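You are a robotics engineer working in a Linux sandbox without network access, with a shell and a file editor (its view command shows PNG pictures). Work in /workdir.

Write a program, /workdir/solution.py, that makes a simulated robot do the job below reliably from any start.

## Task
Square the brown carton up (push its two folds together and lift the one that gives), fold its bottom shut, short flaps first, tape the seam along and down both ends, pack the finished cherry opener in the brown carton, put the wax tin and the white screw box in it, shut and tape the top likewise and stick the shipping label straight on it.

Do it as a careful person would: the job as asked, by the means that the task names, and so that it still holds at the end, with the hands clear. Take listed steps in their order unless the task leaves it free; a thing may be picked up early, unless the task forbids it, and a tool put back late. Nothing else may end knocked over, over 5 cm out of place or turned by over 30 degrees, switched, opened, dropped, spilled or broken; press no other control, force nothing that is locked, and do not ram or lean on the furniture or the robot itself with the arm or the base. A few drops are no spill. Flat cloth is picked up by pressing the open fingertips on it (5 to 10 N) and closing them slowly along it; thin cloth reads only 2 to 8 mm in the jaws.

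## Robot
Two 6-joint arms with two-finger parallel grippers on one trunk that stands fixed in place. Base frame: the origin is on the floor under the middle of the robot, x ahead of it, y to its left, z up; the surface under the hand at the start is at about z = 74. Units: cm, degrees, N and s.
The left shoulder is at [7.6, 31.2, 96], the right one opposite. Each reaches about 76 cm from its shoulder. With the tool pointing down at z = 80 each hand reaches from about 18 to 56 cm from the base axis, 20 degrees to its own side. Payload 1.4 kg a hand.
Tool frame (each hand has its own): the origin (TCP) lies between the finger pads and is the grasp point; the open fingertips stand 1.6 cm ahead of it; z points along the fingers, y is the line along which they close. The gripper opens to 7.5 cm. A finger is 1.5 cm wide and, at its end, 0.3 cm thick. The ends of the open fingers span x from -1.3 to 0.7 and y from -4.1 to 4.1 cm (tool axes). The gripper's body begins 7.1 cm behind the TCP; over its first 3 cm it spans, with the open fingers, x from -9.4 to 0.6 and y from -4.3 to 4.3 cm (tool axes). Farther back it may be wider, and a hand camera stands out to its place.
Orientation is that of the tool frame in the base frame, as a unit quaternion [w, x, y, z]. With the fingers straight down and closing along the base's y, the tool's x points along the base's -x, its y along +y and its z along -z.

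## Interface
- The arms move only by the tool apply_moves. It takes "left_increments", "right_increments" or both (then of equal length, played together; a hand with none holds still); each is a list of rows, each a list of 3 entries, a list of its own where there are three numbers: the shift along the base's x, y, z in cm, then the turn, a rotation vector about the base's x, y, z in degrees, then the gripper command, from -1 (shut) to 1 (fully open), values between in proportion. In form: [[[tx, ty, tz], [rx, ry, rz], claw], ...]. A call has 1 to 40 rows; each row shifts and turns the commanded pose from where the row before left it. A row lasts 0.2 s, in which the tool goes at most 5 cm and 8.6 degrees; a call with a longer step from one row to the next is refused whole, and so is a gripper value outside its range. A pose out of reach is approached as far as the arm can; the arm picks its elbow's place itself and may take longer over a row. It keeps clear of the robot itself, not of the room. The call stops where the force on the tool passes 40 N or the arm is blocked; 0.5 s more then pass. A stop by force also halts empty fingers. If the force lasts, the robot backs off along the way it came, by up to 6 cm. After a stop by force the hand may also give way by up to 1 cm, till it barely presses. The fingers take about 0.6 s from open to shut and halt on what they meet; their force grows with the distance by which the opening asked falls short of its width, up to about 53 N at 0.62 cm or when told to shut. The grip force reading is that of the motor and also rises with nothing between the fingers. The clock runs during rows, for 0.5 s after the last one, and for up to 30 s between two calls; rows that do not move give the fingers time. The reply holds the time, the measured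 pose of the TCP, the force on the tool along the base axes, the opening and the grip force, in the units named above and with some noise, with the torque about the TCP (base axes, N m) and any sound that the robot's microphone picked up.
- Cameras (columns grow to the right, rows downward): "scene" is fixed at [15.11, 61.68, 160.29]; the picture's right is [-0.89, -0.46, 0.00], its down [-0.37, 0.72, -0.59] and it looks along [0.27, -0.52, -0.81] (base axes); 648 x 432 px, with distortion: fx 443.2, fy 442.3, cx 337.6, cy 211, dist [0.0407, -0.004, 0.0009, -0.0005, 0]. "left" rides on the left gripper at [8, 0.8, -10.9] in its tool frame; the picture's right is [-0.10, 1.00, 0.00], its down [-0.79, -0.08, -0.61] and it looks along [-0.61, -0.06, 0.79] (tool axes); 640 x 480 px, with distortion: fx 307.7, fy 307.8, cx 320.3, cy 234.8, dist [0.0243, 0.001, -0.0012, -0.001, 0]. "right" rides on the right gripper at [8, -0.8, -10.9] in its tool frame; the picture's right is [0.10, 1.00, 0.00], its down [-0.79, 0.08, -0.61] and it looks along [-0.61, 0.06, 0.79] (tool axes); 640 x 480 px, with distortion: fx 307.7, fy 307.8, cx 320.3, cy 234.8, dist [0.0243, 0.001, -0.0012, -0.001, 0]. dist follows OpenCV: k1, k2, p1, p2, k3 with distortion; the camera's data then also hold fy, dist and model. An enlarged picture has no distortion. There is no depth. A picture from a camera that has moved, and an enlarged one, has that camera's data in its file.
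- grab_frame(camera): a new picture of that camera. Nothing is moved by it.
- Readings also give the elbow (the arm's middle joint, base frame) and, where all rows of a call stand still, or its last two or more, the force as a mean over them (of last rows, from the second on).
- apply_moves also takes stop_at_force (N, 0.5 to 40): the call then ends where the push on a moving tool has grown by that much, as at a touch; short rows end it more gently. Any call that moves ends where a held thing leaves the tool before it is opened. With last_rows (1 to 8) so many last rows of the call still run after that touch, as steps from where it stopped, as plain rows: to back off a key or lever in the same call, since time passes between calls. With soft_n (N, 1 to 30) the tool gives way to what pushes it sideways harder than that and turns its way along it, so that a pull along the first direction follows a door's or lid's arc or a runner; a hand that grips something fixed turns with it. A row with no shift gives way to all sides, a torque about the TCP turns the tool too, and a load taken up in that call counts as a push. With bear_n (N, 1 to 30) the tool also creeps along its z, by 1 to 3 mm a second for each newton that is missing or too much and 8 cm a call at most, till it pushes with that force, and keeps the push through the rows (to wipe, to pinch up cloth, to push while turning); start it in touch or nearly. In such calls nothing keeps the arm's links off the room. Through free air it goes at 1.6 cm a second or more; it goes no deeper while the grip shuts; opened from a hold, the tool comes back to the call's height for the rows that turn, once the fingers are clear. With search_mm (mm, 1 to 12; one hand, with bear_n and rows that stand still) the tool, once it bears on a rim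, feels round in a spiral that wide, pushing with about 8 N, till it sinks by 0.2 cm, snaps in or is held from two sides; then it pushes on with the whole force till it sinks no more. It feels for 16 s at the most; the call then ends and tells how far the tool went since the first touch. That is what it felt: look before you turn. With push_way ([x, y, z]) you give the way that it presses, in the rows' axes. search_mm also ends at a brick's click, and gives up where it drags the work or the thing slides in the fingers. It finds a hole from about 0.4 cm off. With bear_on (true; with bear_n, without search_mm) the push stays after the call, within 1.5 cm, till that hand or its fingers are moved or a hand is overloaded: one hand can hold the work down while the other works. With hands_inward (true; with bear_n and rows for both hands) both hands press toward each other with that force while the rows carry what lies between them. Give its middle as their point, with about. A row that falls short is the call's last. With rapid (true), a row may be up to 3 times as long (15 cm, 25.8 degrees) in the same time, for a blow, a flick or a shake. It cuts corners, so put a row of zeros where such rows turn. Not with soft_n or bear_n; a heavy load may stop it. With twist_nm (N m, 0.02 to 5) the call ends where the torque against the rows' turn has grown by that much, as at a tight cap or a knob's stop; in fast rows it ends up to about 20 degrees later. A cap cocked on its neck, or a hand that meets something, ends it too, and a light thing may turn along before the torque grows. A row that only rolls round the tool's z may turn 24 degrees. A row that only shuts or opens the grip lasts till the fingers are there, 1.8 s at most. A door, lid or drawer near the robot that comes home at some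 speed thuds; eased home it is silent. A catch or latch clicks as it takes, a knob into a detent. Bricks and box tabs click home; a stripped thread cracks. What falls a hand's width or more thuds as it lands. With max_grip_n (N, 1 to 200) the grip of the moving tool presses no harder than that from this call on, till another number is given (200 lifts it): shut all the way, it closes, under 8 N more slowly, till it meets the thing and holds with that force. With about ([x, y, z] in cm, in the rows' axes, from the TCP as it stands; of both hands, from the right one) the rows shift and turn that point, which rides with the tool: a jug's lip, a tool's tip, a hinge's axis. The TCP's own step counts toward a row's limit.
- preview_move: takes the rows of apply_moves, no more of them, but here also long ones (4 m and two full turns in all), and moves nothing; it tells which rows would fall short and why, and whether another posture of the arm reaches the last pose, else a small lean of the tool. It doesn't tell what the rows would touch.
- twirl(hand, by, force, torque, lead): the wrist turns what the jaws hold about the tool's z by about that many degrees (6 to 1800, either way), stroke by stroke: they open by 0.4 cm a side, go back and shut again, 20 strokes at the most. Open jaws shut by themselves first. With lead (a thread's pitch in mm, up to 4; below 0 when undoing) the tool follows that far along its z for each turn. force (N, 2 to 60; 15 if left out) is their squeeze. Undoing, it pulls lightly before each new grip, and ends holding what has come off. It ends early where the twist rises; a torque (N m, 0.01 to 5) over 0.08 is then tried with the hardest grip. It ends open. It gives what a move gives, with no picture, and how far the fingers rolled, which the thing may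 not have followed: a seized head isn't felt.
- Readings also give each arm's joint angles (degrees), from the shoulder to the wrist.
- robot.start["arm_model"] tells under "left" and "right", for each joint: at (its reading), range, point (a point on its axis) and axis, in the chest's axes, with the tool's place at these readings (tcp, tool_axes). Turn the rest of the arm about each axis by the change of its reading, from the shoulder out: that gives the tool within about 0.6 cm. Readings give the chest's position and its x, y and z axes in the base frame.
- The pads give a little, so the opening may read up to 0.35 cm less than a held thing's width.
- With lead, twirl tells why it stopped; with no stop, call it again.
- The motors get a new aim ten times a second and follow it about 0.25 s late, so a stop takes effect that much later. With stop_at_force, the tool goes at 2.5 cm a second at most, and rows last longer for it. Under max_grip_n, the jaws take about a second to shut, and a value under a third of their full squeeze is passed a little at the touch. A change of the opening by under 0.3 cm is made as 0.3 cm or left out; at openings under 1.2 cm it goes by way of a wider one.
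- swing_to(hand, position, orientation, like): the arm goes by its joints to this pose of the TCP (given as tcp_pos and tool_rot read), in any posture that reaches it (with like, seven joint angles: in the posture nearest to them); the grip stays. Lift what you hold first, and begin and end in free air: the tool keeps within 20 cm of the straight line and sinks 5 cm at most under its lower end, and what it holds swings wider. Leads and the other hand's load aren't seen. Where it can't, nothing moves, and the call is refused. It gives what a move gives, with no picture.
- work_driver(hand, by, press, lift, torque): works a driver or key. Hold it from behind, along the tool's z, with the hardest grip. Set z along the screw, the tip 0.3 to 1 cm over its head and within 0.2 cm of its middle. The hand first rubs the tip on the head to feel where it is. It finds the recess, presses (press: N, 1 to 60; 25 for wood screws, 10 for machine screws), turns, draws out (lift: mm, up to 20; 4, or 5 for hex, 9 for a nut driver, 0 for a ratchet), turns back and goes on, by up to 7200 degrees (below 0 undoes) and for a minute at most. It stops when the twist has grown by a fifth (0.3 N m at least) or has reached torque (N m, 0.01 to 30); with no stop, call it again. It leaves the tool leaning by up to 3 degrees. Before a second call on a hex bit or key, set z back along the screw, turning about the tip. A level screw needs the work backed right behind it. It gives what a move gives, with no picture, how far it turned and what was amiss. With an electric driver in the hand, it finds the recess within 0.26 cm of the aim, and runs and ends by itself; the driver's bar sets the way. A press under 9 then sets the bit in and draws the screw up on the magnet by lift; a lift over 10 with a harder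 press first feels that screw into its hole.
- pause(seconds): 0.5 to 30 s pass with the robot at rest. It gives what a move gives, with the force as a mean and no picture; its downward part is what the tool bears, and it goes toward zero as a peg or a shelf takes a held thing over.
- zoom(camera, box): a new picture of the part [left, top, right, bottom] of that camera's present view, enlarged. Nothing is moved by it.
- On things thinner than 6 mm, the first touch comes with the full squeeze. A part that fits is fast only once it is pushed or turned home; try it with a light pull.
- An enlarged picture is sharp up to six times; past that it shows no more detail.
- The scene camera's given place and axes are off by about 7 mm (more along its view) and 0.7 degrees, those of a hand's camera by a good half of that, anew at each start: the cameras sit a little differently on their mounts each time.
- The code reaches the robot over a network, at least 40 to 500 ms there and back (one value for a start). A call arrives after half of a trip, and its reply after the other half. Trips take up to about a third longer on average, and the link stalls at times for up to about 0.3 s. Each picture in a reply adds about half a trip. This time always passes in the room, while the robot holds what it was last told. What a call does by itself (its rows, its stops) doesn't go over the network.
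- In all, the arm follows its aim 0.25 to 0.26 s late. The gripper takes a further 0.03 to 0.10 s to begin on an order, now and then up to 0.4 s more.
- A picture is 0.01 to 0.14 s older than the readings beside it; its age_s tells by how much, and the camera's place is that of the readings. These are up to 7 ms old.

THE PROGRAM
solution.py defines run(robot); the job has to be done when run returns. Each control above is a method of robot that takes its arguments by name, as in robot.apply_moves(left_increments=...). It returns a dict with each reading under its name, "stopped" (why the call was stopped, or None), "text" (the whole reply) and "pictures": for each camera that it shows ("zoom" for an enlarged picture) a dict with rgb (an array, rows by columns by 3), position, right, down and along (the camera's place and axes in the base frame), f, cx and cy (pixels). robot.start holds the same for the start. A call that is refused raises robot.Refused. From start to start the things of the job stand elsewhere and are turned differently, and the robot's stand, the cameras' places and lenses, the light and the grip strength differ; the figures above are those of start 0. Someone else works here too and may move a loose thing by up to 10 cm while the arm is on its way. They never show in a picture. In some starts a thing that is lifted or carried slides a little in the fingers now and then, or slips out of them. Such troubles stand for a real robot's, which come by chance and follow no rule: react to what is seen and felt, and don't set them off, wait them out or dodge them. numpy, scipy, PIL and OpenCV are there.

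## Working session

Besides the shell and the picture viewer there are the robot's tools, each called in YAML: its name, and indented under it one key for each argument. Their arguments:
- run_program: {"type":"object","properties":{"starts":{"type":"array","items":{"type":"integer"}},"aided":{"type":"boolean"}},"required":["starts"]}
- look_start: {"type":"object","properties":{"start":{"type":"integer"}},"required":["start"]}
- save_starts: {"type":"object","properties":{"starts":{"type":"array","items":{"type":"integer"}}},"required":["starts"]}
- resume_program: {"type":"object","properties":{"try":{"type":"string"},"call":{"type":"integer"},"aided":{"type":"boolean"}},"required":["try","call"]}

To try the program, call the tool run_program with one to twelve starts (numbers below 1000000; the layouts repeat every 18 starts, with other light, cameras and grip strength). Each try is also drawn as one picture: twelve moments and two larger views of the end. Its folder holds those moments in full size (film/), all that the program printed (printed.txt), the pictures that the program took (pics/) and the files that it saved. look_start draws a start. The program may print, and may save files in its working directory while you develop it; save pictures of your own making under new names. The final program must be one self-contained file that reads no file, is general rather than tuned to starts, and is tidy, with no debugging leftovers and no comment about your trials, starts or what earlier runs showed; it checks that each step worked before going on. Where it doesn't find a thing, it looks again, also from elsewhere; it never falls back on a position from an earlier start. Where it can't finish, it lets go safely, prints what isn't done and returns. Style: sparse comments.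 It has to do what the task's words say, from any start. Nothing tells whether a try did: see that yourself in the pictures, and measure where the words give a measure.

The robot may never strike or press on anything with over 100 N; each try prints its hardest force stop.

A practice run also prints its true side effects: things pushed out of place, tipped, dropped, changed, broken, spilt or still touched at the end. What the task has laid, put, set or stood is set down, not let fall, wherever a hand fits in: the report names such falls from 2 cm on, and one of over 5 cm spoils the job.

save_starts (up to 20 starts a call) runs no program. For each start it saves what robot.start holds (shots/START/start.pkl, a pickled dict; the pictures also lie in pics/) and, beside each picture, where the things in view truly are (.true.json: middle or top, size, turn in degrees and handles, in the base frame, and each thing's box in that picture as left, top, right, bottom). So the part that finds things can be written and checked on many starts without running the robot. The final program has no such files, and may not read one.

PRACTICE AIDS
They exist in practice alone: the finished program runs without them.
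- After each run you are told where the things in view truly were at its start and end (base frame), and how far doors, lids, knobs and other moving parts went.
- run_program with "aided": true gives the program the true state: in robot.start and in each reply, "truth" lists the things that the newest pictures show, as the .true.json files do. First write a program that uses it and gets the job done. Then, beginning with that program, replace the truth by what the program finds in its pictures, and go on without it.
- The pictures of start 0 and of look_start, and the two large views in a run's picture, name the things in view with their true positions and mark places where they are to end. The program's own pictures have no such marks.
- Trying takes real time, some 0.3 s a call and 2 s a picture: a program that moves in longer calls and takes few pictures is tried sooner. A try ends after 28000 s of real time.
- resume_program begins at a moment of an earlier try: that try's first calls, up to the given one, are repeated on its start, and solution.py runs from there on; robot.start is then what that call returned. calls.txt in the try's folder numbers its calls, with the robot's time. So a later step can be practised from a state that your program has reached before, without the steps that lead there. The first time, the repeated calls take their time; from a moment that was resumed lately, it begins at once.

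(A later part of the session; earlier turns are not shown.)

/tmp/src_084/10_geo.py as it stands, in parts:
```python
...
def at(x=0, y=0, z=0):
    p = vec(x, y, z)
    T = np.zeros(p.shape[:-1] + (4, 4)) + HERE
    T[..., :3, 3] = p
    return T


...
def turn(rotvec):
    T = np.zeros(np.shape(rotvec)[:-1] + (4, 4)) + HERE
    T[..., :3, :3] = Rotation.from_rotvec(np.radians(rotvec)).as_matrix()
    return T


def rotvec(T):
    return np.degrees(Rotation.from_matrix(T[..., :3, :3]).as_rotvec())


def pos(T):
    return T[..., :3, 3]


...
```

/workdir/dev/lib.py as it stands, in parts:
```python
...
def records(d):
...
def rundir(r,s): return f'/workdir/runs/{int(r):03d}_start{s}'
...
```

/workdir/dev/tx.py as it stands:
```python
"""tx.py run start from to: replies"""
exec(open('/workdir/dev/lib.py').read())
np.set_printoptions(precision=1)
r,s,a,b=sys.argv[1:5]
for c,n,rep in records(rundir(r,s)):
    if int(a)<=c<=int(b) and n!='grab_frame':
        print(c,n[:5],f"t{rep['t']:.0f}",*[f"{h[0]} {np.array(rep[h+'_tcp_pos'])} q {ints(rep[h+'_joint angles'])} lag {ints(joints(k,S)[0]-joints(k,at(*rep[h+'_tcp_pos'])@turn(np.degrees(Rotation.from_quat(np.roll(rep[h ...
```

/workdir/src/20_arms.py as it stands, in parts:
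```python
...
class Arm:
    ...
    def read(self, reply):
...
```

run_program:
  starts: [8,9,10,11,12,13]
  aided: true

```text
start 8: the program ran to its end; ended at 1369 s after 672 calls; force stops 0; side effects: none; picture: runs/089_start8/film.png
truly, at the start (base frame, cm): brown carton middle [31.0, 2.0, 74.2], turned -86.0 degrees; finished cherry opener middle [29.5, 33.7, 76.0], turned 179.0 degrees; brown carton inside top [25.6, 1.6, 82.6], turned -86.0 degrees; wax tin middle [57.7, 39.3, 75.1], turned -120.0 degrees; white screw box middle [52.1, 27.1, 75.0], turned 43.0 degrees; shipping label middle [61.6, -34.7, 81.5], turned -93.0 degrees; wax rag middle [43.5, 64.3, 90.1], its own corners [[32.7, 74.8, 90.1], [32.8, 54.1, 90.1], [53.7, 54.1, 90.1], [53.6, 74.9, 90.1]], 100% lying open; brown carton back wall middle [32.3, -14.4, 75.1], turned to 178.0 degrees (shut 90.0, open 0.0); brown carton back bottom flap middle [22.1, -15.2, 75.1], turned to 0.0 degrees (shut 90.0, open 0.0); brown carton front bottom flap middle [20.8, 1.2, 74.2], turned to 0.0 degrees (shut 90.0, open 0.0); brown carton left wall middle [30.5, 8.8, 74.9], turned to 2.0 degrees (shut 90.0, open 0.0); brown carton left bottom flap middle [20.7, 8.0, 74.9], turned to 0.0 degrees (shut 90.0, open 0.0); brown carton back top flap middle [42.5, -13.6, 75.1], turned to 0.0 degrees (shut 90.0, open 0.0); brown carton front top flap middle [41.2, 2.8, 74.2], turned to 0.0 degrees (shut 90.0, open 0.0); brown carton left top flap middle [40.3, 9.5, 74.9], turned to 0.0 degrees (shut 90.0, open 0.0); leaflet middle [58.8, -2.3, 87.3], turned -85.0 degrees
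truly, at the end (base frame, cm): brown carton middle [46.0, 6.8, 80.2], turned -87.0 degrees; shipping label middle [41.5, 6.3, 86.5], turned 3.0 degrees; brown carton left top flap middle [37.1, 17.0, 85.6], turned to 94.7 degrees (shut 90.0, open 0.0); brown carton left wall middle [36.7, 21.1, 80.2], turned to 87.7 degrees (shut 90.0, open 0.0); brown carton right top flap middle [38.0, -5.0, 85.5], turned to 95.6 degrees (shut 90.0, open 0.0); blue tape gun middle [31.8, -38.8, 76.9], turned 9.0 degrees; wax rag middle [43.5, 64.3, 90.1], its own corners [[32.7, 74.8, 90.1], [32.8, 54.1, 90.1], [53.7, 54.1, 90.1], [53.6, 74.9, 90.1]], 100% lying open; brown carton right wall middle [38.4, -9.2, 80.2], turned to 87.7 degrees (shut 90.0, open 0.0); brown carton front top flap middle [41.8, 6.5, 86.3], turned to 90.3 degrees (shut 90.0, open 0.0); brown carton back top flap middle [33.4, 5.4, 86.3], turned to 89.9 degrees (shut 90.0, open 0.0); glue bottle middle [66.8, 57.0, 98.7], turned -90.0 degrees
truly, parts that move: brown carton back wall turns from 90 (shut) to 0 (open) degrees: 178 at the start, 48.3 to 178 on the way, 92.3 at the end; brown carton back bottom flap turns from 90 (shut) to 0 (open) degrees: 0 at the start, 0 to 90.5 on the way, 90 at the end; brown carton front bottom flap turns from 90 (shut) to 0 (open) degrees: 0 at the start, 0 to 90.4 on the way, 90 at the end; brown carton left wall turns from 90 (shut) to 0 (open) degrees: 2 at the start, 2 to 131.7 on the way, 87.7 at the end; brown carton left bottom flap turns from 90 (shut) to 0 (open) degrees: 0 at the start, 0 to 159.2 on the way, 89.7 at the end; brown carton back top flap turns from 90 (shut) to 0 (open) degrees: 0 at the start, -0.3 to 90.2 on the way, 89.9 at the end; brown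 carton front top flap turns from 90 (shut) to 0 (open) degrees: 0 at the start, -2.1 to 90.4 on the way, 90.3 at the end; brown carton left top flap turns from 90 (shut) to 0 (open) degrees: 0 at the start, 0 to 157.6 on the way, 94.7 at the end

start 9: the program ran to its end; ended at 253 s after 132 calls; force stops 0; side effects: none; picture: runs/089_start9/film.png
truly, at the start (base frame, cm): brown carton middle [39.5, 12.2, 74.2], turned -90.0 degrees; finished cherry opener middle [39.0, 39.0, 76.0], turned 180.0 degrees; brown carton inside top [34.0, 12.2, 82.6], turned -90.0 degrees; wax tin middle [60.0, 28.4, 75.1], turned 12.0 degrees; white screw box middle [68.7, 40.5, 75.0], turned -148.0 degrees; shipping label middle [64.5, -29.0, 81.5], turned -90.0 degrees; brown carton back bottom flap middle [29.2, -4.2, 75.1], turned to 0.0 degrees (shut 90.0, open 0.0); brown carton back wall middle [39.5, -4.2, 75.1], turned to 178.0 degrees (shut 90.0, open 0.0); brown carton front bottom flap middle [29.2, 12.2, 74.2], turned to 0.0 degrees (shut 90.0, open 0.0); brown carton back top flap middle [49.8, -4.2, 75.1], turned to 0.0 degrees (shut 90.0, open 0.0); brown carton left bottom flap middle [29.6, 19.0, 74.9], turned to 0.0 degrees (shut 90.0, open 0.0); wax rag middle [53.5, 69.3, 90.1], its own corners [[42.7, 79.8, 90.1], [42.8, 59.1, 90.1], [63.7, 59.1, 90.1], [63.6, 79.9, 90.1]], 100% lying open; brown carton left wall middle [39.5, 19.0, 74.9], turned to 2.0 degrees (shut 90.0, open 0.0); brown carton front top flap middle [49.8, 12.2, 74.2], turned to 0.0 degrees (shut 90.0, open 0.0); blue tape gun middle [40.4, -32.6, 76.9], turned 10.0 degrees; brown carton left top flap middle [49.4, 19.0, 74.9], turned to 0.0 degrees (shut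 90.0, open 0.0)
truly, at the end (base frame, cm): brown carton middle [39.4, 8.8, 74.2], turned -89.0 degrees; finished cherry opener middle [39.0, 39.0, 76.0], turned 180.0 degrees; brown carton inside top [33.9, 8.7, 82.6], turned -89.0 degrees; wax tin middle [60.0, 28.4, 75.1], turned 12.0 degrees; white screw box middle [68.7, 40.5, 75.0], turned -148.0 degrees; shipping label middle [64.5, -29.0, 81.5], turned -90.0 degrees; brown carton right bottom flap middle [29.9, -14.7, 74.5], turned to 0.3 degrees (shut 90.0, open 0.0); brown carton left bottom flap middle [29.4, 15.3, 74.8], turned to 0.1 degrees (shut 90.0, open 0.0); brown carton left wall middle [39.2, 15.5, 74.9], turned to 2.0 degrees (shut 90.0, open 0.0); blue tape gun middle [40.4, -32.6, 76.9], turned 10.0 degrees; brown carton back wall middle [39.7, -7.7, 75.1], turned to 178.0 degrees (shut 90.0, open 0.0); brown carton back bottom flap middle [29.4, -7.9, 75.1], turned to 0.0 degrees (shut 90.0, open 0.0); brown carton front bottom flap middle [29.1, 8.6, 74.2], turned to -0.0 degrees (shut 90.0, open 0.0); brown carton left top flap middle [49.1, 15.7, 74.8], turned to 0.1 degrees (shut 90.0, open 0.0); brown carton back top flap middle [49.9, -7.5, 75.1], turned to 0.0 degrees (shut 90.0, open 0.0); brown carton front top flap middle [49.6, 9.0, 74.2], turned to 0.0 degrees (shut 90.0, open 0.0)
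truly, parts that move: brown carton back bottom flap turns from 90 (shut) to 0 (open) degrees: 0 at the start, 0 to 0 on the way, 0 at the end; brown carton back wall turns from 90 (shut) to 0 (open) degrees: 178 at the start, 178 to 178 on the way, 178 at the end; brown carton front bottom flap turns from 90 (shut) to 0 (open) degrees: 0 at the start, 0 to 0 on the way, -0 at the end; brown carton back top flap turns from 90 (shut) to 0 (open) degrees: 0 at the start, 0 to 0 on the way, 0 at the end; brown carton left bottom flap turns from 90 (shut) to 0 (open) degrees: 0 at the start, 0 to 0.1 on the way, 0.1 at the end; brown carton left wall turns from 90 (shut) to 0 (open) degrees: 2 at the start, 2 to 2 on the way, 2 at the end; brown carton front top flap turns from 90 (shut) to 0 (open) degrees: 0 at the start, -0.1 to 0 on the way, 0 at the end; brown carton left top flap turns from 90 (shut) to 0 (open) degrees: 0 at the start, 0 to 0.1 on the way, 0.1 at the end

start 10: the program ran to its end; ended at 490 s after 207 calls; force stops 0; side effects: tape gun is still touched; picture: runs/089_start10/film.png
truly, at the start (base frame, cm): brown carton middle [35.7, -8.3, 74.2], turned -96.0 degrees; finished cherry opener middle [31.1, 21.9, 76.0], turned -179.0 degrees; brown carton inside top [30.3, -7.8, 82.6], turned -96.0 degrees; wax tin middle [50.5, 25.0, 75.1], turned 150.0 degrees; white screw box middle [62.9, 28.1, 75.0], turned 23.0 degrees; shipping label middle [65.0, -45.5, 81.5], turned -81.0 degrees; blue tape gun middle [35.4, -47.6, 76.9], turned 10.0 degrees; brown carton left wall middle [36.3, -1.6, 74.9], turned to 2.0 degrees (shut 90.0, open 0.0); brown carton left bottom flap middle [26.5, -0.6, 74.9], turned to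 0.0 degrees (shut 90.0, open 0.0); brown carton left top flap middle [46.2, -2.6, 74.9], turned to 0.0 degrees (shut 90.0, open 0.0); brown carton right bottom flap middle [23.6, -30.5, 74.5], turned to -0.0 degrees (shut 90.0, open 0.0); brown carton right wall middle [33.4, -31.5, 74.5], turned to 2.0 degrees (shut 90.0, open 0.0); brown carton front bottom flap middle [25.5, -7.3, 74.2], turned to 0.0 degrees (shut 90.0, open 0.0); brown carton back bottom flap middle [23.9, -23.7, 75.1], turned to 0.0 degrees (shut 90.0, open 0.0); brown carton back wall middle [34.1, -24.7, 75.1], turned to 178.0 degrees (shut 90.0, open 0.0); brown carton front top flap middle [45.9, -9.3, 74.2], turned to 0.0 degrees (shut 90.0, open 0.0)
truly, at the end (base frame, cm): brown carton middle [28.9, -0.8, 88.4], turned -93.0 degrees; finished cherry opener middle [31.1, 21.9, 76.0], turned -179.0 degrees; brown carton inside top [37.3, -1.3, 93.9], turned -93.0 degrees; wax tin middle [50.5, 25.0, 75.1], turned 150.0 degrees; white screw box middle [62.9, 28.1, 75.0], turned 23.0 degrees; shipping label middle [65.0, -45.5, 81.5], turned -81.0 degrees; brown carton front bottom flap middle [32.2, -1.0, 97.0], turned to 53.1 degrees (shut 90.0, open 0.0); brown carton back bottom flap middle [42.3, -2.2, 97.0], turned to 53.5 degrees (shut 90.0, open 0.0); brown carton right bottom flap middle [36.8, -12.6, 93.6], turned to 97.1 degrees (shut 90.0, open 0.0); blue tape gun middle [37.4, 23.3, 108.4], turned -168.0 degrees; brown carton right wall middle [36.4, -16.8, 88.4], turned to 87.8 degrees (shut 90.0, open 0.0); brown carton left bottom flap middle [37.8, 9.4, 93.6], turned to 96.0 degrees (shut 90.0, open 0.0); brown carton left wall middle [38.2, 13.6, 88.4], turned to 87.8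 degrees (shut 90.0, open 0.0); brown carton front top flap middle [29.0, -0.8, 78.1], turned to 1.2 degrees (shut 90.0, open 0.0); brown carton back top flap middle [45.6, -2.4, 78.1], turned to 1.0 degrees (shut 90.0, open 0.0); brown carton left top flap middle [38.2, 13.6, 78.5], turned to -0.0 degrees (shut 90.0, open 0.0)
truly, parts that move: brown carton left wall turns from 90 (shut) to 0 (open) degrees: 2 at the start, 2 to 134.8 on the way, 87.8 at the end; brown carton left bottom flap turns from 90 (shut) to 0 (open) degrees: 0 at the start, 0 to 159.8 on the way, 96 at the end; brown carton left top flap turns from 90 (shut) to 0 (open) degrees: 0 at the start, 0 to 0 on the way, -0 at the end; brown carton right bottom flap turns from 90 (shut) to 0 (open) degrees: -0 at the start, -0 to 161.3 on the way, 97.1 at the end; brown carton right wall turns from 90 (shut) to 0 (open) degrees: 2 at the start, 2 to 134.8 on the way, 87.8 at the end; brown carton front bottom flap turns from 90 (shut) to 0 (open) degrees: 0 at the start, 0 to 90.5 on the way, 53.1 at the end; brown carton back bottom flap turns from 90 (shut) to 0 (open) degrees: 0 at the start, 0 to 90.7 on the way, 53.5 at the end; brown carton back wall turns from 90 (shut) to 0 (open) degrees: 178 at the start, 45.2 to 178 on the way, 92.2 at the end

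start 11: the program ran to its end; ended at 1497 s after 682 calls; force stops 0; side effects: none; picture: runs/089_start11/film.png
truly, at the start (base frame, cm): brown carton middle [38.0, 2.8, 74.2], turned -77.0 degrees; finished cherry opener middle [45.6, 29.6, 76.0], turned 179.0 degrees; brown carton inside top [32.7, 1.6, 82.6], turned -77.0 degrees; wax tin middle [67.1, 32.2, 75.1], turned 132.0 degrees; white screw box middle [65.5, 16.7, 75.0], turned -1.0 degrees; shipping label middle [76.8, -39.0, 81.5], turned -85.0 degrees; brown carton left wall middle [36.5, 9.4, 74.9], turned to 2.0 degrees (shut 90.0, open 0.0); brown carton left top flap middle [46.1, 11.6, 74.9], turned to 0.0 degrees (shut 90.0, open 0.0); brown carton left bottom flap middle [26.9, 7.2, 74.9], turned to 0.0 degrees (shut 90.0, open 0.0); brown carton front bottom flap middle [28.0, 0.5, 74.2], turned to 0.0 degrees (shut 90.0, open 0.0); brown carton back bottom flap middle [31.7, -15.5, 75.1], turned to 0.0 degrees (shut 90.0, open 0.0); brown carton front top flap middle [48.0, 5.1, 74.2], turned to 0.0 degrees (shut 90.0, open 0.0); brown carton back wall middle [41.7, -13.2, 75.1], turned to 178.0 degrees (shut 90.0, open 0.0); brown carton back top flap middle [51.7, -11.0, 75.1], turned to 0.0 degrees (shut 90.0, open 0.0)
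truly, at the end (base frame, cm): brown carton middle [50.2, 3.2, 80.2], turned -92.0 degrees; shipping label middle [45.7, 3.2, 86.5], turned -2.0 degrees; brown carton left top flap middle [42.1, 14.4, 85.4], turned to 97.2 degrees (shut 90.0, open 0.0); brown carton right top flap middle [41.4, -7.7, 85.4], turned to 97.5 degrees (shut 90.0, open 0.0); brown carton left wall middle [42.1, 18.5, 80.2], turned to 89.0 degrees (shut 90.0, open 0.0); brown carton right wall middle [41.3, -11.8, 80.2], turned to 89.0 degrees (shut 90.0, open 0.0); brown carton back top flap middle [37.5, 3.3, 86.3], turned to 90.3 degrees (shut 90.0, open 0.0); blue tape gun middle [45.3, -41.9, 76.9], turned 9.0 degrees; wax rag middle [58.5, 59.3, 90.1], its own corners [[47.7, 69.8, 90.1], [47.8, 49.1, 90.1], [68.7, 49.1, 90.1], [68.6, 69.9, 90.1]], 100% lying open; brown carton front top flap middle [46.0, 3.4, 86.3], turned to 90.6 degrees (shut 90.0, open 0.0)
truly, parts that move: brown carton left wall turns from 90 (shut) to 0 (open) degrees: 2 at the start, 2 to 135 on the way, 89 at the end; brown carton left top flap turns from 90 (shut) to 0 (open) degrees: 0 at the start, 0 to 160.1 on the way, 97.2 at the end; brown carton left bottom flap turns from 90 (shut) to 0 (open) degrees: 0 at the start, 0 to 160.7 on the way, 89.7 at the end; brown carton front bottom flap turns from 90 (shut) to 0 (open) degrees: 0 at the start, 0 to 90.7 on the way, 90 at the end; brown carton back bottom flap turns from 90 (shut) to 0 (open) degrees: 0 at the start, 0 to 90.7 on the way, 90 at the end; brown carton front top flap turns from 90 (shut) to 0 (open) degrees: 0 at the start, -1.2 to 90.7 on the way, 90.6 at the end; brown carton back wall turns from 90 (shut) to 0 (open) degrees: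 178 at the start, 45 to 178 on the way, 91 at the end; brown carton back top flap turns from 90 (shut) to 0 (open) degrees: 0 at the start, -0.2 to 90.6 on the way, 90.3 at the end

start 12: the program ran to its end; ended at 1591 s after 691 calls; force stops 0; side effects: none; picture: runs/089_start12/film.png
truly, at the start (base frame, cm): brown carton middle [34.5, 7.2, 74.2], turned -90.0 degrees; finished cherry opener middle [34.0, 34.0, 76.0], turned 180.0 degrees; brown carton inside top [29.0, 7.2, 82.6], turned -90.0 degrees; wax tin middle [61.3, 23.8, 75.1], turned 100.0 degrees; white screw box middle [62.1, 38.3, 75.0], turned -37.0 degrees; shipping label middle [59.5, -34.0, 81.5], turned -90.0 degrees; brown carton back bottom flap middle [24.2, -9.2, 75.1], turned to 0.0 degrees (shut 90.0, open 0.0); brown carton back wall middle [34.5, -9.2, 75.1], turned to 178.0 degrees (shut 90.0, open 0.0); brown carton front bottom flap middle [24.2, 7.2, 74.2], turned to 0.0 degrees (shut 90.0, open 0.0); brown carton back top flap middle [44.8, -9.2, 75.1], turned to 0.0 degrees (shut 90.0, open 0.0); brown carton left bottom flap middle [24.6, 14.0, 74.9], turned to 0.0 degrees (shut 90.0, open 0.0); brown carton left wall middle [34.5, 14.0, 74.9], turned to 2.0 degrees (shut 90.0, open 0.0); brown carton front top flap middle [44.8, 7.2, 74.2], turned to 0.0 degrees (shut 90.0, open 0.0); brown carton left top flap middle [44.4, 14.0, 74.9], turned to 0.0 degrees (shut 90.0, open 0.0); blue tape gun middle [35.4, -37.6, 76.9], turned 10.0 degrees; leaflet middle [67.9, -2.0, 87.3], turned -90.0 degrees
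truly, at the end (base frame, cm): brown carton middle [50.2, 4.0, 80.2], turned -89.0 degrees; shipping label middle [45.9, 4.0, 86.5], turned 1.0 degrees; brown carton left top flap middle [41.6, 15.1, 85.3], turned to 98.8 degrees (shut 90.0, open 0.0); brown carton right top flap middle [41.9, -7.0, 85.4], turned to 97.7 degrees (shut 90.0, open 0.0); brown carton left wall middle [41.6, 19.2, 80.2], turned to 90.6 degrees (shut 90.0, open 0.0); blue tape gun middle [37.0, -38.1, 76.9], turned 10.0 degrees; brown carton right wall middle [41.9, -11.1, 80.2], turned to 90.6 degrees (shut 90.0, open 0.0); wax rag middle [48.5, 64.3, 90.1], its own corners [[37.7, 74.8, 90.1], [37.8, 54.1, 90.1], [58.7, 54.1, 90.1], [58.6, 74.9, 90.1]], 100% lying open; brown carton back top flap middle [37.5, 4.1, 86.3], turned to 90.3 degrees (shut 90.0, open 0.0)
truly, parts that move: brown carton back bottom flap turns from 90 (shut) to 0 (open) degrees: 0 at the start, 0 to 90.7 on the way, 90 at the end; brown carton back wall turns from 90 (shut) to 0 (open) degrees: 178 at the start, 45.4 to 178 on the way, 89.4 at the end; brown carton front bottom flap turns from 90 (shut) to 0 (open) degrees: 0 at the start, 0 to 90.6 on the way, 90 at the end; brown carton back top flap turns from 90 (shut) to 0 (open) degrees: 0 at the start, 0 to 90.7 on the way, 90.3 at the end; brown carton left bottom flap turns from 90 (shut) to 0 (open) degrees: 0 at the start, 0 to 160.4 on the way, 89.7 at the end; brown carton left wall turns from 90 (shut) to 0 (open) degrees: 2 at the start, 2 to 134.6 on the way, 90.6 at the end; brown carton front top flap turns from 90 (shut) to 0 (open) degrees: 0 at the start, -1.5 to 90.7 on the way, 90.6 at the end; brown carton left top flap turns from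 90 (shut) to 0 (open) degrees: 0 at the start, 0 to 163.9 on the way, 98.8 at the end

start 13: the program ran to its end; ended at 1623 s after 698 calls; force stops 0; side effects: none; picture: runs/089_start13/film.png
truly, at the start (base frame, cm): brown carton middle [39.5, -2.8, 74.2], turned -90.0 degrees; finished cherry opener middle [39.0, 24.0, 76.0], turned 180.0 degrees; brown carton inside top [34.0, -2.8, 82.6], turned -90.0 degrees; wax tin middle [59.0, 30.3, 75.1], turned 144.0 degrees; white screw box middle [58.9, 0.7, 75.0], turned -70.0 degrees; shipping label middle [64.5, -44.0, 81.5], turned -90.0 degrees; brown carton back wall middle [39.5, -19.2, 75.1], turned to 178.0 degrees (shut 90.0, open 0.0); brown carton back bottom flap middle [29.2, -19.2, 75.1], turned to 0.0 degrees (shut 90.0, open 0.0); brown carton left wall middle [39.5, 4.0, 74.9], turned to 2.0 degrees (shut 90.0, open 0.0); brown carton left bottom flap middle [29.6, 4.0, 74.9], turned to 0.0 degrees (shut 90.0, open 0.0); brown carton back top flap middle [49.8, -19.2, 75.1], turned to 0.0 degrees (shut 90.0, open 0.0); brown carton front bottom flap middle [29.2, -2.8, 74.2], turned to 0.0 degrees (shut 90.0, open 0.0); brown carton left top flap middle [49.4, 4.0, 74.9], turned to 0.0 degrees (shut 90.0, open 0.0); brown carton front top flap middle [49.8, -2.8, 74.2], turned to 0.0 degrees (shut 90.0, open 0.0); blue tape gun middle [40.4, -47.6, 76.9], turned 10.0 degrees; leaflet middle [72.9, -12.0, 87.3], turned -90.0 degrees
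truly, at the end (base frame, cm): brown carton middle [49.5, 1.0, 80.2], turned -85.0 degrees; shipping label middle [45.4, 0.7, 86.5], turned 5.0 degrees; brown carton right top flap middle [41.9, -10.7, 85.4], turned to 96.8 degrees (shut 90.0, open 0.0); wax rag middle [53.5, 54.3, 90.1], its own corners [[42.7, 64.8, 90.1], [42.8, 44.1, 90.1], [63.7, 44.1, 90.1], [63.6, 64.9, 90.1]], 100% lying open; brown carton left top flap middle [40.2, 11.3, 85.5], turned to 96.2 degrees (shut 90.0, open 0.0); brown carton right wall middle [42.3, -14.8, 80.2], turned to 89.7 degrees (shut 90.0, open 0.0); brown carton left wall middle [39.8, 15.4, 80.2], turned to 89.7 degrees (shut 90.0, open 0.0); brown carton back top flap middle [36.8, -0.1, 86.3], turned to 90.2 degrees (shut 90.0, open 0.0); brown carton front top flap middle [45.3, 0.7, 86.3], turned to 90.6 degrees (shut 90.0, open 0.0); blue tape gun middle [41.1, -47.0, 76.9], turned 10.0 degrees
truly, parts that move: brown carton back wall turns from 90 (shut) to 0 (open) degrees: 178 at the start, 45.9 to 178 on the way, 90.3 at the end; brown carton back bottom flap turns from 90 (shut) to 0 (open) degrees: 0 at the start, 0 to 90.7 on the way, 90 at the end; brown carton left wall turns from 90 (shut) to 0 (open) degrees: 2 at the start, 2 to 134.1 on the way, 89.7 at the end; brown carton left bottom flap turns from 90 (shut) to 0 (open) degrees: 0 at the start, 0 to 159.6 on the way, 89.7 at the end; brown carton back top flap turns from 90 (shut) to 0 (open) degrees: 0 at the start, 0 to 90.5 on the way, 90.2 at the end; brown carton front bottom flap turns from 90 (shut) to 0 (open) degrees: 0 at the start, 0 to 90.6 on the way, 90 at the end; brown carton left top flap turns from 90 (shut) to 0 (open) degrees: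 0 at the start, 0 to 155.9 on the way, 96.2 at the end; brown carton front top flap turns from 90 (shut) to 0 (open) degrees: 0 at the start, -1.4 to 90.7 on the way, 90.6 at the end
```

```bash
cd /workdir; dev/dg
```

```text
--- 089_start8
2 #71 see k0 [30.8 -2.8 -0.2] 85 0 0 0 0 d [0.1 -0. 0.1] m0.74/18 | e [0.2 0.1 -0.9] 85 ? 0 0 0 tilt 0
13 #668 label True m0.97 [3.6 0. 0. ] 0.0 0
13 == end #668 t1362 cpu56
--- 089_start9
0 #38 locate gun False
0 #40 locate gun False
0 #42 locate gun False
0 #44 locate gun False
0 #46 locate gun False
1 #57 !! a fingertip came down on something take_folds<slide_flat<square_up
1 #71 !! a fingertip came down on something take_folds<slide_flat<square_up
1 #85 !! a fingertip came down on something take_folds<slide_flat<square_up
1 #99 !! a fingertip came down on something take_folds<slide_flat<square_up
1 #113 !! a fingertip came down on something take_folds<slide_flat<square_up
1 #127 !! a fingertip came down on something take_folds<slide_flat<square_up
--- 089_start10
5 #163 load r [-0.1 1.7 -0.2] [-0.2 2.4 -0.1] m0.83 roller [0.9 11.1 26.5] e [2. -0.9 1.9]
5 #182 stopped in row 9 (left hand): the arm was blocked; the commanded pose send<move<lay_strip<<lambda>
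5 #182 !! move<lay_strip<tape_seam
5 #187 stopped in row 8 (left hand): the arm was blocked; the commanded pose send<travel<lay_strip<<lambda>
5 #187 !! travel<lay_strip<tape_seam
5 #192 stopped in row 4 (left hand): the arm was blocked; the commanded pose send<travel<lay_strip<<lambda>
5 #192 !! travel<lay_strip<tape_seam
5 #196 stopped in row 5 (left hand): the arm was blocked; the commanded pose send<travel<lay_strip<<lambda>
5 #196 !! travel<lay_strip<tape_seam
5 #200 stopped in row 5 (left hand): the arm was blocked; the commanded pose send<travel<lay_strip<<lambda>
5 #200 !! travel<lay_strip<tape_seam
5 #204 stopped in row 4 (left hand): the arm was blocked; the commanded pose send<travel<lay_strip<<lambda>
5 #204 !! travel<lay_strip<tape_seam
--- 089_start11
9 #406 locate box False
13 #678 label True m0.85 [3.8 -0.1 0. ] 0.0 1
13 == end #678 t1489 cpu52
--- 089_start12
13 #687 label True m1.01 [4. -0.3 0. ] 0.0 1
13 == end #687 t1582 cpu58
--- 089_start13
12 #560 load l [-0.7 -0.3 -0.2] [1.4 -0.6 -0.1] m0.52 roller [-1.2 19.4 4.4] e [0.9 -0.5 0.5]
13 #694 label True m0.85 [4.1 -0.1 0. ] 0.0 1
13 == end #694 t1614 cpu60
```

```bash
cd /workdir && dev/py dev/tx.py 89 10 164 200 l | cut -c1-200; head -20 runs/089_start9/printed.txt | cut -c1-200; dev/py dev/tx.py 89 9 53 58 | cut -c1-220
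```

```text
164 apply t414 l [ 11.9   4.6 127.7] q 93 -54 0 126 12 100 -92 lag -1 0 0 0 2 1 F 2 2 -1 o6.03 g0 |  
165 apply t416 l [ 12.3   4.5 126.8] q 92 -54 0 126 13 100 -93 lag -2 0 0 -2 1 0 F 2 1 1 o2.22 g55 |  
166 apply t417 l [ 12.    4.7 127.3] q 94 -54 0 126 12 102 -94 lag 0 0 -1 -4 0 2 F 1 0 -4 o2.19 g55 |  
167 apply t419 l [ 12.1   4.7 127.5] q 94 -54 0 126 12 102 -95 lag 0 0 -2 -6 -1 3 F 1 0 -6 o2.19 g54 |  
168 apply t420 l [ 12.1   4.9 127.6] q 94 -54 0 126 12 102 -95 lag 0 0 -2 -5 -1 3 F -1 0 -3 o2.19 g54 |  
169 apply t422 l [ 12.1   4.8 127.6] q 94 -54 0 126 12 102 -95 lag 0 0 -2 -5 -1 3 F -1 0 -5 o2.19 g54 |  
170 apply t426 l [ 36.   22.1 127.7] q 24 -39 0 112 10 109 4 lag 0 0 -3 -5 1 0 F 0 -1 -5 o2.19 g54 |  
171 apply t430 l [ 36.   22.1 127.8] q 24 -39 0 112 10 109 4 lag 0 0 -2 -5 1 0 F -1 0 -4 o2.19 g54 |  
173 apply t433 l [ 36.   22.1 127.8] q 24 -39 0 112 10 109 4 lag 0 0 -2 -5 1 0 F 0 0 -5 o2.19 g54 |  
175 apply t437 l [ 36.   22.1 127.8] q 24 -39 0 112 10 109 4 lag 0 0 -2 -5 1 0 F 0 0 -5 o2.19 g54 |  
177 apply t443 l [ 36.   22.1 127.8] q 24 -39 0 112 10 109 4 lag 0 0 -2 -5 1 0 F 0 1 -5 o2.19 g54 |  
179 apply t447 l [ 36.   22.2 127.8] q 24 -39 0 112 10 109 4 lag 0 0 -2 -5 1 0 F -1 -1 -5 o2.19 g53 |  
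180 apply t448 l [ 36.   22.2 127.9] q 24 -39 0 112 10 109 4 lag 0 0 -2 -5 1 0 F 0 0 -5 o2.19 g54 |  
181 apply t451 l [ 36.   22.2 127.9] q 24 -39 0 112 10 109 4 lag -1 0 -2 -5 1 0 F 0 -1 -5 o2.19 g54 |  
182 apply t454 l [ 36.6  20.5 112.7] q 29 -45 0 144 -11 115 3 lag 0 -1 -3 -11 0 1 F 0 0 -4 o2.19 g54 | stopped in row 9 (left hand): the arm was blocked; the commanded pose is now the measured one 
183 apply t456 l [ 36.6  20.5 112.7] q 29 -45 0 144 -11 115 3 lag 0 -1 -1 -4 0 0 F 0 0 -3 o2.19 g54 |  
184 swing t457 l [ 36.6  20.5 112.6] q 29 -45 0 144 -11 114 3 lag 0 -1 -1 -5 0 0 F 0 -2 -4 o2.19 g54 |  
185 apply t459 l [ 36.6  20.5 112.6] q 29 -45 0 144 -11 114 3 lag 0 -1 -1 -5 0 0 F 0 -1 -4 o2.19 g54 |  
186 swing t460 l [ 36.6  20.5 112.6] q 29 -45 0 144 -11 114 3 lag 0 -1 -1 -5 0 0 F -1 0 -4 o2.19 g54 |  
187 apply t463 l [ 36.8  21.6 122.1] q 26 -40 0 122 7 111 3 lag 0 -2 -3 -10 0 0 F 0 0 -3 o2.19 g54 | stopped in row 8 (left hand): the arm was blocked; the commanded pose is now the measured one 
188 apply t464 l [ 36.9  21.6 122. ] q 26 -40 0 122 7 111 3 lag 0 -1 -1 -5 0 0 F 0 0 -3 o2.19 g54 |  
189 swing t465 l [ 36.9  21.6 122. ] q 26 -40 0 122 7 111 3 lag 0 -1 -1 -5 0 0 F 0 -1 -4 o2.19 g54 |  
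190 apply t467 l [ 36.9  21.6 122. ] q 26 -40 0 122 7 111 3 lag 0 -1 -1 -5 0 0 F 0 1 -4 o2.19 g54 |  
191 swing t468 l [ 36.9  21.6 122. ] q 26 -40 0 122 7 111 3 lag 0 -1 -1 -5 0 0 F 0 0 -3 o2.19 g53 |  
192 apply t470 l [ 36.9  21.6 121.9] q 25 -40 0 121 8 111 3 lag 0 -2 -3 -11 0 1 F 0 0 -3 o2.19 g53 | stopped in row 4 (left hand): the arm was blocked; the commanded pose is now the measured one 
193 apply t472 l [ 37.   21.6 121.8] q 25 -40 0 121 8 111 3 lag 0 -1 -1 -4 0 0 F 0 -1 -5 o2.19 g54 |  
194 swing t473 l [ 37.   21.6 121.8] q 25 -40 0 121 8 111 3 lag 0 -1 -1 -5 0 0 F 0 0 -3 o2.19 g53 |  
195 swing t474 l [ 37.   21.6 121.8] q 25 -40 0 121 8 111 3 lag 0 -1 -1 -5 0 0 F -1 -1 -4 o2.19 g54 |  
196 apply t476 l [ 36.9  21.6 122. ] q 26 -40 0 121 8 111 4 lag 0 -2 -3 -11 0 1 F 1 0 -3 o2.19 g54 | stopped in row 5 (left hand): the arm was blocked; the commanded pose is now the measured one 
197 apply t477 l [ 36.9  21.7 121.9] q 25 -40 0 121 8 111 4 lag 0 -1 -1 -5 0 0 F -1 0 -3 o2.19 g54 |  
198 swing t478 l [ 36.9  21.6 121.8] q 26 -40 0 121 8 111 4 lag 0 -1 -1 -5 0 0 F 0 0 -3 o2.19 g54 |  
199 swing t479 l [ 36.9  21.6 121.8] q 25 -40 0 121 8 111 4 lag 0 -1 -1 -5 0 0 F 1 1 -3 o2.19 g54 |  
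200 apply t482 l [ 36.8  21.6 122.1] q 25 -40 0 121 8 111 4 lag -1 -2 -3 -11 1 1 F 0 0 -4 o2.19 g54 | stopped in row 5 (left hand): the arm was blocked; the commanded pose is now the measured one 
== 0 look round #0 t0 cpu0
#38 locate gun False
#40 locate gun False
#42 locate gun False
#44 locate gun False
#46 locate gun False
#48 locate gun 55 -36 10
found [39.7 4.4 -0.3] lea 0.5,-0.1,-0 ope -0.0,0.1,-1 tin -0.0,-0.0,0 lab -0.4,-0.9,2 box 0.1,-0.0,2 gun 0.0,-0.8,0
== 1 square the carton up #48 t103 cpu7
#52 see k0 [39.6 4.5 -0.4] 2 0 0 0 0 d [-0.1 0. -0.1] m1.00/1 | e [-0.1 0. -0.1] 2 0 0 0 0 tilt 0
#57 !! a fingertip came down on something take_folds<slide_flat<square_up
#66 see k0 [39.5 4. -0.2] 1 0 0 0 0 d [-0.1 -0.5 0.2] m1.00/1 | e [-0.2 0.1 0.1] 2 0 0 0 0 tilt 0
#71 !! a fingertip came down on something take_folds<slide_flat<square_up
#80 see k0 [39.5 3.3 0.2] 2 0 1 0 0 d [-0.1 -0.7 0.4] m1.01/1 | e [-0.2 0. -0.1] 2 0 0 0 0 tilt 0
#85 !! a fingertip came down on something take_folds<slide_flat<square_up
#94 see k0 [39.6 2.8 0.4] 1 0 1 0 0 d [0.1 -0.5 0.2] m1.01/1 | e [-0.1 0.1 0.1] 2 0 0 0 0 tilt 0
#99 !! a fingertip came down on something take_folds<slide_flat<square_up
#108 see k0 [39.6 2.1 0.6] 1 0 1 0 0 d [0. -0.7 0.1] m1.00/1 | e [-0.2 -0.1 -0.3] 2 0 0 0 0 tilt 0
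#113 !! a fingertip came down on something take_folds<slide_flat<square_up
#122 see k0 [39.6 1.6 0.7] 2 0 1 0 0 d [-0. -0.5 0.2] m1.00/1 | e [-0.2 0.2 -0.1] 2 0 0 0 0 tilt 0
53 apply t115 l [39.  28.7 83.1] q -8 33 0 100 51 69 -5 lag 0 0 0 0 0 0 F 1 0 0 o0.0 g45 | r [ 29.9  -9.9 101.1] q 22 6 0 97 67 61 28 lag 0 0 0 0 0 0 F -1 1 1 o7.5 g0 |  
54 apply t117 l [38.9 28.7 83.1] q -8 33 0 100 51 69 -5 lag 0 0 0 -1 0 0 F 0 0 1 o0.0 g44 | r [ 39.7 -18.7  81.8] q 14 34 0 98 46 84 15 lag 0 0 0 0 0 0 F -2 0 1 o0.0 g42 |  
57 apply t122 l [39.  29.1 75.6] q -8 43 0 104 38 70 -6 lag 0 0 0 -1 0 0 F 0 -1 2 o0.0 g45 | r [ 39.6 -18.8  76.2] q 13 41 0 102 36 84 15 lag 0 3 1 -3 -1 0 F -2 0 12 o0.0 g42 |  
58 apply t123 l [39.  28.5 76. ] q -8 43 0 103 39 68 -5 lag 0 0 0 -1 2 1 F -1 -1 0 o1.97 g0 | r [ 39.7 -18.4  76.6] q 14 40 0 102 36 83 15 lag 0 0 0 0 -1 0 F 2 -1 0 o2.0 g0 |  
```

```bash
cd /workdir && cat > dev/t2.py <<'EOF'
exec(open('/workdir/dev/lib.py').read())
np.set_printoptions(precision=1)
for c,n,rep in records(rundir(89,10)):
    if c in (170,171,181,182,183,184,186,187,188,191,192,193,196):
        S=rep['sent'][0]; p=np.array(rep['left_tcp_pos']); print(c,n,pos(S),p,norm(pos(S)-p).round(2),rep['left_force'],rep['left_torque'],np.array(rep['left_joint angles']))
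EOF
dev/py dev/t2.py; grep -E "^ *(182|187|192) " runs/089_start10/calls.txt | cut -c1-700; grep -n "#17[0-9]" runs/089_start10/printed.txt
```

```text
170 apply_moves [ 35.4  22.5 131.8] [ 36.   22.1 127.7] 4.08 [0.2, -0.9, -5.4] [-0.04, -0.03, 0.01] [ 24.2 -39.1   0.  112.2  10.1 109.3   4.4]
171 apply_moves [ 35.4  22.5 131.8] [ 36.   22.1 127.8] 4.05 [-1.1, 0.3, -4.3] [-0.05, -0.03, -0.02] [ 24.2 -39.1   0.  112.2  10.1 109.3   4.4]
181 apply_moves [ 35.4  22.5 131.8] [ 36.   22.2 127.9] 3.96 [-0.3, -0.6, -4.7] [-0.04, 0.0, 0.0] [ 24.2 -39.1   0.  112.   10.1 109.3   4.4]
182 apply_moves [ 36.3  20.7 120.3] [ 36.6  20.5 112.7] 7.55 [-0.5, 0.0, -3.8] [-0.09, -0.13, -0.04] [ 29.4 -44.6   0.  144.5 -11.4 114.8   3.4]
183 apply_moves [ 36.6  20.5 116. ] [ 36.6  20.5 112.7] 3.27 [0.3, 0.0, -3.3] [-0.12, -0.06, 0.0] [ 29.3 -44.6   0.  144.5 -11.3 114.6   3.1]
184 swing_to [ 36.6  20.6 116. ] [ 36.6  20.5 112.6] 3.34 [0.3, -1.7, -3.7] [-0.05, -0.02, 0.06] [ 29.2 -44.6   0.  144.5 -11.2 114.5   3.2]
186 swing_to [ 36.6  20.6 116. ] [ 36.6  20.5 112.6] 3.35 [-0.9, 0.3, -3.7] [-0.08, -0.1, -0.02] [ 29.2 -44.6   0.  144.5 -11.2 114.5   3.2]
187 apply_moves [ 35.7  22.1 129.5] [ 36.8  21.6 122.1] 7.5 [-0.1, 0.3, -2.6] [-0.06, -0.04, -0.05] [ 25.6 -40.2   0.  121.5   6.9 111.1   3. ]
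188 apply_moves [ 36.5  21.8 125.4] [ 36.9  21.6 122. ] 3.41 [0.4, 0.2, -2.6] [-0.08, -0.07, 0.02] [ 25.6 -40.1   0.  121.6   6.9 111.1   3. ]
191 swing_to [ 36.6  21.8 125.3] [ 36.9  21.6 122. ] 3.33 [-0.5, 0.3, -3.4] [-0.1, -0.02, 0.01] [ 25.6 -40.    0.  121.6   6.9 111.1   3. ]
192 apply_moves [ 35.7  22.1 129.5] [ 36.9  21.6 121.9] 7.74 [0.1, -0.3, -2.9] [-0.12, -0.08, 0.03] [ 25.4 -39.9   0.  121.3   7.5 110.9   3.4]
193 apply_moves [ 36.6  21.8 125.1] [ 37.   21.6 121.8] 3.36 [0.2, -0.6, -4.9] [-0.05, -0.07, 0.0] [ 25.2 -39.8   0.  121.3   7.5 110.6   3.4]
196 apply_moves [ 35.7  22.1 129.5] [ 36.9  21.6 122. ] 7.65 [0.6, 0.3, -2.8] [-0.08, -0.05, 0.0] [ 25.6 -39.9   0.  121.2   7.5 111.2   3.5]
182 454.4 s apply_moves
187 462.7 s apply_moves
192 470.2 s apply_moves
23:#174 see k1 [36.2 -1.4 -2. ] 89 52 94 53 96 d [0. -0.3 -0.1] m0.90/1 | e [0.5 0. -0.8] 88 52 96 54 97 tilt 90
24:#178 load l [-2.3 -0.1 -0.2] [-0.1 2.3 -0.6] m0.68 roller [-2.2 18.7 6.2] e [0.7 0.5 -0.2]
```

```bash
cd /workdir && cat > dev/t2.py <<'EOF'
exec(open('/workdir/dev/lib.py').read())
import glob
np.set_printoptions(precision=1,linewidth=200)
R=[]
for d in sorted(glob.glob('/workdir/runs/08[349]_*')):
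    last=None
    for c,n,rep in records(d):
        if 'sent' not in rep or 'left_tcp_pos' not in rep: continue
        for i,h in enumerate(('left','right')):
            S=rep['sent'][i]
            if n=='apply_moves' and last is not None and norm(S-last[i])>1e-3:
                T=at(*rep[h+'_tcp_pos'])@turn(np.degrees(Rotation.from_quat(np.roll(rep[h+'_tool_rot'],-1)).as_rotvec()))
                b=bool(rep['stopped']) and 'blocked' in rep['stopped'] and h in rep['stopped']
                if rep['stopped'] and not b: continue
                R.append((norm(pos(S-T)),norm(rotvec(S@inv(T))),norm(rep[h+'_force']),b,c,norm(pos(S-last[i])),abs(pos(S-T)[2])))
                if b: print(d[-10:],c,h,np.array(R[-1]),rep['stopped'][:30])
        last=rep['sent']
R=np.array(R); ok=R[R[:,3]==0]
for lo,hi in ((0,2),(2,3),(3,4),(4,5),(5,6),(6,8)):
    k=ok[(ok[:,2]>=lo)&(ok[:,2]<hi)]; print(lo,hi,len(k),'off',np.sort(k[:,0])[-8:],'ang',np.sort(k[:,1])[-8:],'dz',np.sort(k[:,6])[-4:])
EOF
dev/py dev/t2.py
```

```text
083_start0 606 right [  8.6  17.2   0.9   1.  606.    2.2   8.5] stopped in row 11 (right hand)
084_start3 513 left [  8.2  16.8   1.1   1.  513.    2.2   8.2] stopped in row 13 (left hand):
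084_start3 534 left [  8.2  16.5   0.6   1.  534.    2.2   8.2] stopped in row 14 (left hand):
084_start3 557 left [  8.3  16.3   1.1   1.  557.    2.2   8.3] stopped in row 14 (left hand):
084_start3 558 left [  4.2   8.3   0.3   1.  558.    4.5   4.2] stopped in row 6 (left hand): 
084_start3 576 left [  8.   16.5   1.    1.  576.    1.8   8. ] stopped in row 9 (left hand): 
084_start3 578 left [  4.6   8.4   1.4   1.  578.    7.5   4.6] stopped in row 8 (left hand): 
084_start3 581 left [  5.1   9.    1.1   1.  581.   14.2   4.8] stopped in row 5 (left hand): 
084_start6 508 right [  7.2  14.6   1.3   1.  508.   35.1   7.2] stopped in row 16 (right hand)
084_start6 525 right [  7.5  16.8   1.    1.  525.    2.7   7.2] stopped in row 9 (right hand):
084_start6 529 right [  4.2   8.    0.3   1.  529.    5.4   4.1] stopped in row 7 (right hand):
084_start6 530 right [  4.4   7.8   1.2   1.  530.    9.1   4.4] stopped in row 6 (right hand):
084_start6 531 right [  4.2   8.2   1.    1.  531.    0.9   4.2] stopped in row 6 (right hand):
084_start6 534 right [  6.8  13.7   0.5   1.  534.    1.3   6.8] stopped in row 2 (right hand):
084_start6 535 right [  3.7   7.6   1.6   1.  535.    3.2   3.7] stopped in row 6 (right hand):
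084_start6 552 right [  3.5   6.8   0.8   1.  552.    4.2   3.5] stopped in row 6 (right hand):
084_start6 557 right [  7.   13.5   0.7   1.  557.    7.9   7. ] stopped in row 4 (right hand):
084_start6 558 right [  3.8   7.4   0.5   1.  558.    3.4   3.8] stopped in row 6 (right hand):
89_start10 182 left [  7.6  14.9   3.8   1.  182.   11.7   7.5] stopped in row 9 (left hand): 
89_start10 187 left [  7.5  14.8   2.6   1.  187.   13.7   7.4] stopped in row 8 (left hand): 
89_start10 192 left [  7.7  15.4   2.9   1.  192.    4.3   7.6] stopped in row 4 (left hand): 
89_start10 196 left [  7.6  15.3   2.9   1.  196.    4.5   7.5] stopped in row 5 (left hand): 
89_start10 200 left [  7.5  15.1   4.2   1.  200.    4.5   7.4] stopped in row 5 (left hand): 
89_start10 204 left [  7.6  15.3   2.4   1.  204.    4.4   7.5] stopped in row 4 (left hand): 
0 2 2547 off [4.5 4.5 4.6 4.6 4.6 4.6 4.6 4.6] ang [ 9.4  9.5  9.7  9.9 10.2 10.3 10.9 12.2] dz [4.5 4.5 4.6 4.6]
2 3 1440 off [4.4 4.5 4.5 4.5 4.6 4.6 4.7 4.7] ang [10.7 10.7 10.8 11.3 13.  13.3 14.  14.2] dz [4.4 4.5 4.5 4.7]
3 4 1027 off [4.6 4.6 4.6 4.6 4.7 4.7 4.8 5. ] ang [ 9.6  9.8  9.8  9.9  9.9 10.1 10.7 12. ] dz [4.6 4.6 4.7 4.9]
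4 5 672 off [4.6 4.6 4.6 4.6 4.6 4.6 4.7 4.8] ang [10.4 10.5 10.5 10.6 10.6 11.  11.  13.5] dz [4.6 4.6 4.6 4.7]
5 6 410 off [4.3 4.3 4.4 4.4 4.4 4.5 4.7 4.7] ang [ 9.2  9.2  9.3  9.5  9.9 10.  10.2 10.8] dz [4.3 4.4 4.7 4.7]
6 8 474 off [4.4 4.4 4.6 4.6 4.6 4.6 4.7 5.6] ang [10.  10.2 10.5 10.8 11.1 11.6 11.6 12. ] dz [4.6 4.6 4.6 4.7]
```

```bash
cd /workdir && cat > dev/t2.py <<'EOF'
exec(open('/workdir/dev/lib.py').read())
import glob
np.set_printoptions(precision=1,linewidth=200)
for d in sorted(glob.glob('/workdir/runs/08[349]_*')):
    last=None; R=[]
    for c,n,rep in records(d):
        if 'sent' not in rep or 'left_tcp_pos' not in rep: continue
        for i,h in enumerate(('left','right')):
            S=rep['sent'][i]
            if n=='apply_moves' and last is not None and norm(S-last['sent'][i])>1e-3:
                e=pos(S)-rep[h+'_tcp_pos']; e0=pos(last['sent'][i])-last[h+'_tcp_pos']
                if e[2]>3.9: R.append((-norm(e),f"{c}{h[0]}{'B' if rep['stopped'] else ''}:{norm(e0):.1f}>{norm(e):.1f} F{norm(rep[h+'_force']):.0f} d{norm(pos(S-last['sent'][i])):.0f}"))
        last=rep
    print(d[-10:],' | '.join([r[1] for r in sorted(R) if 'B' in r[1]][:3]+[r[1] for r in sorted(R) if 'B' not in r[1]][:5]))
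EOF
dev/py dev/t2.py
```

```text
083_start0 385lB:1.3>33.2 F3 d49 | 606rB:4.6>8.6 F1 d2 | 626r:4.4>4.6 F1 d2 | 243r:4.2>4.6 F7 d2 | 244r:4.6>4.6 F4 d1 | 246r:4.4>4.5 F5 d1 | 604r:3.9>4.5 F1 d2
083_start1 222r:2.5>4.5 F4 d3 | 224r:4.4>4.5 F2 d2 | 225r:4.5>4.4 F2 d2 | 185l:4.2>4.4 F5 d0 | 186l:4.4>4.3 F3 d0
083_start5 160l:3.6>4.6 F2 d34 | 176l:4.4>4.4 F2 d4 | 209l:3.2>4.2 F2 d10 | 230l:2.7>4.1 F2 d2 | 224l:4.1>4.1 F1 d7
083_start7 218r:3.3>4.4 F8 d3 | 221r:4.4>4.4 F3 d2 | 220r:4.4>4.4 F5 d2 | 180l:4.2>4.2 F2 d10 | 196l:1.3>4.2 F5 d20
084_start2 650r:4.7>4.8 F4 d2 | 649r:4.3>4.7 F3 d2 | 623l:1.0>4.6 F4 d20 | 610l:4.2>4.5 F2 d1 | 611l:4.5>4.5 F2 d2
084_start3 557lB:4.6>8.3 F1 d2 | 534lB:4.3>8.2 F1 d2 | 513lB:4.2>8.2 F1 d2 | 200l:1.2>4.6 F8 d20 | 556l:4.3>4.6 F3 d2 | 224r:3.8>4.5 F2 d3 | 510l:3.8>4.4 F2 d2 | 225r:4.5>4.4 F2 d2
084_start4 579l:4.4>4.6 F2 d2 | 580l:4.6>4.6 F2 d2 | 577l:3.6>4.4 F1 d2 | 186l:4.2>4.4 F2 d2 | 602r:3.7>4.4 F3 d40
084_start5 219r:4.4>4.7 F6 d2 | 221r:4.6>4.7 F4 d1 | 220r:4.7>4.6 F4 d2 | 217r:4.3>4.6 F5 d2 | 218r:4.6>4.4 F5 d1
084_start6 525rB:3.3>7.5 F1 d3 | 508rB:3.7>7.2 F1 d35 | 557rB:3.6>7.0 F1 d8 | 482l:4.3>4.7 F5 d2 | 484l:4.6>4.7 F2 d2 | 483l:4.7>4.6 F6 d1 | 496l:1.5>4.6 F7 d20 | 478l:4.3>4.5 F5 d0
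084_start7 326r:4.4>4.8 F4 d2 | 658l:4.6>4.7 F7 d2 | 657l:4.6>4.6 F3 d1 | 659l:4.7>4.6 F8 d2 | 656l:4.3>4.6 F5 d2
89_start10 192lB:3.3>7.7 F3 d4 | 196lB:3.3>7.6 F3 d5 | 182lB:4.0>7.6 F4 d12 | 170l:3.7>4.1 F5 d29
89_start11 565l:0.8>5.0 F3 d20 | 553l:4.5>4.7 F4 d1 | 536l:3.8>4.6 F5 d39 | 554l:4.7>4.6 F4 d2 | 552l:4.2>4.5 F4 d2
89_start12 212l:4.4>4.6 F3 d2 | 557l:4.5>4.5 F1 d0 | 556l:4.3>4.5 F1 d0 | 574l:1.5>4.5 F4 d20 | 561l:4.2>4.4 F2 d2
89_start13 610r:4.6>4.6 F2 d1 | 609r:4.0>4.6 F1 d2 | 228l:1.3>4.4 F4 d20 | 594r:3.5>4.3 F1 d40 | 213l:4.3>4.3 F5 d2
089_start8 595r:3.3>4.2 F5 d15 | 173l:3.4>4.0 F9 d31 | 185l:3.9>3.9 F3 d9
089_start9 
```

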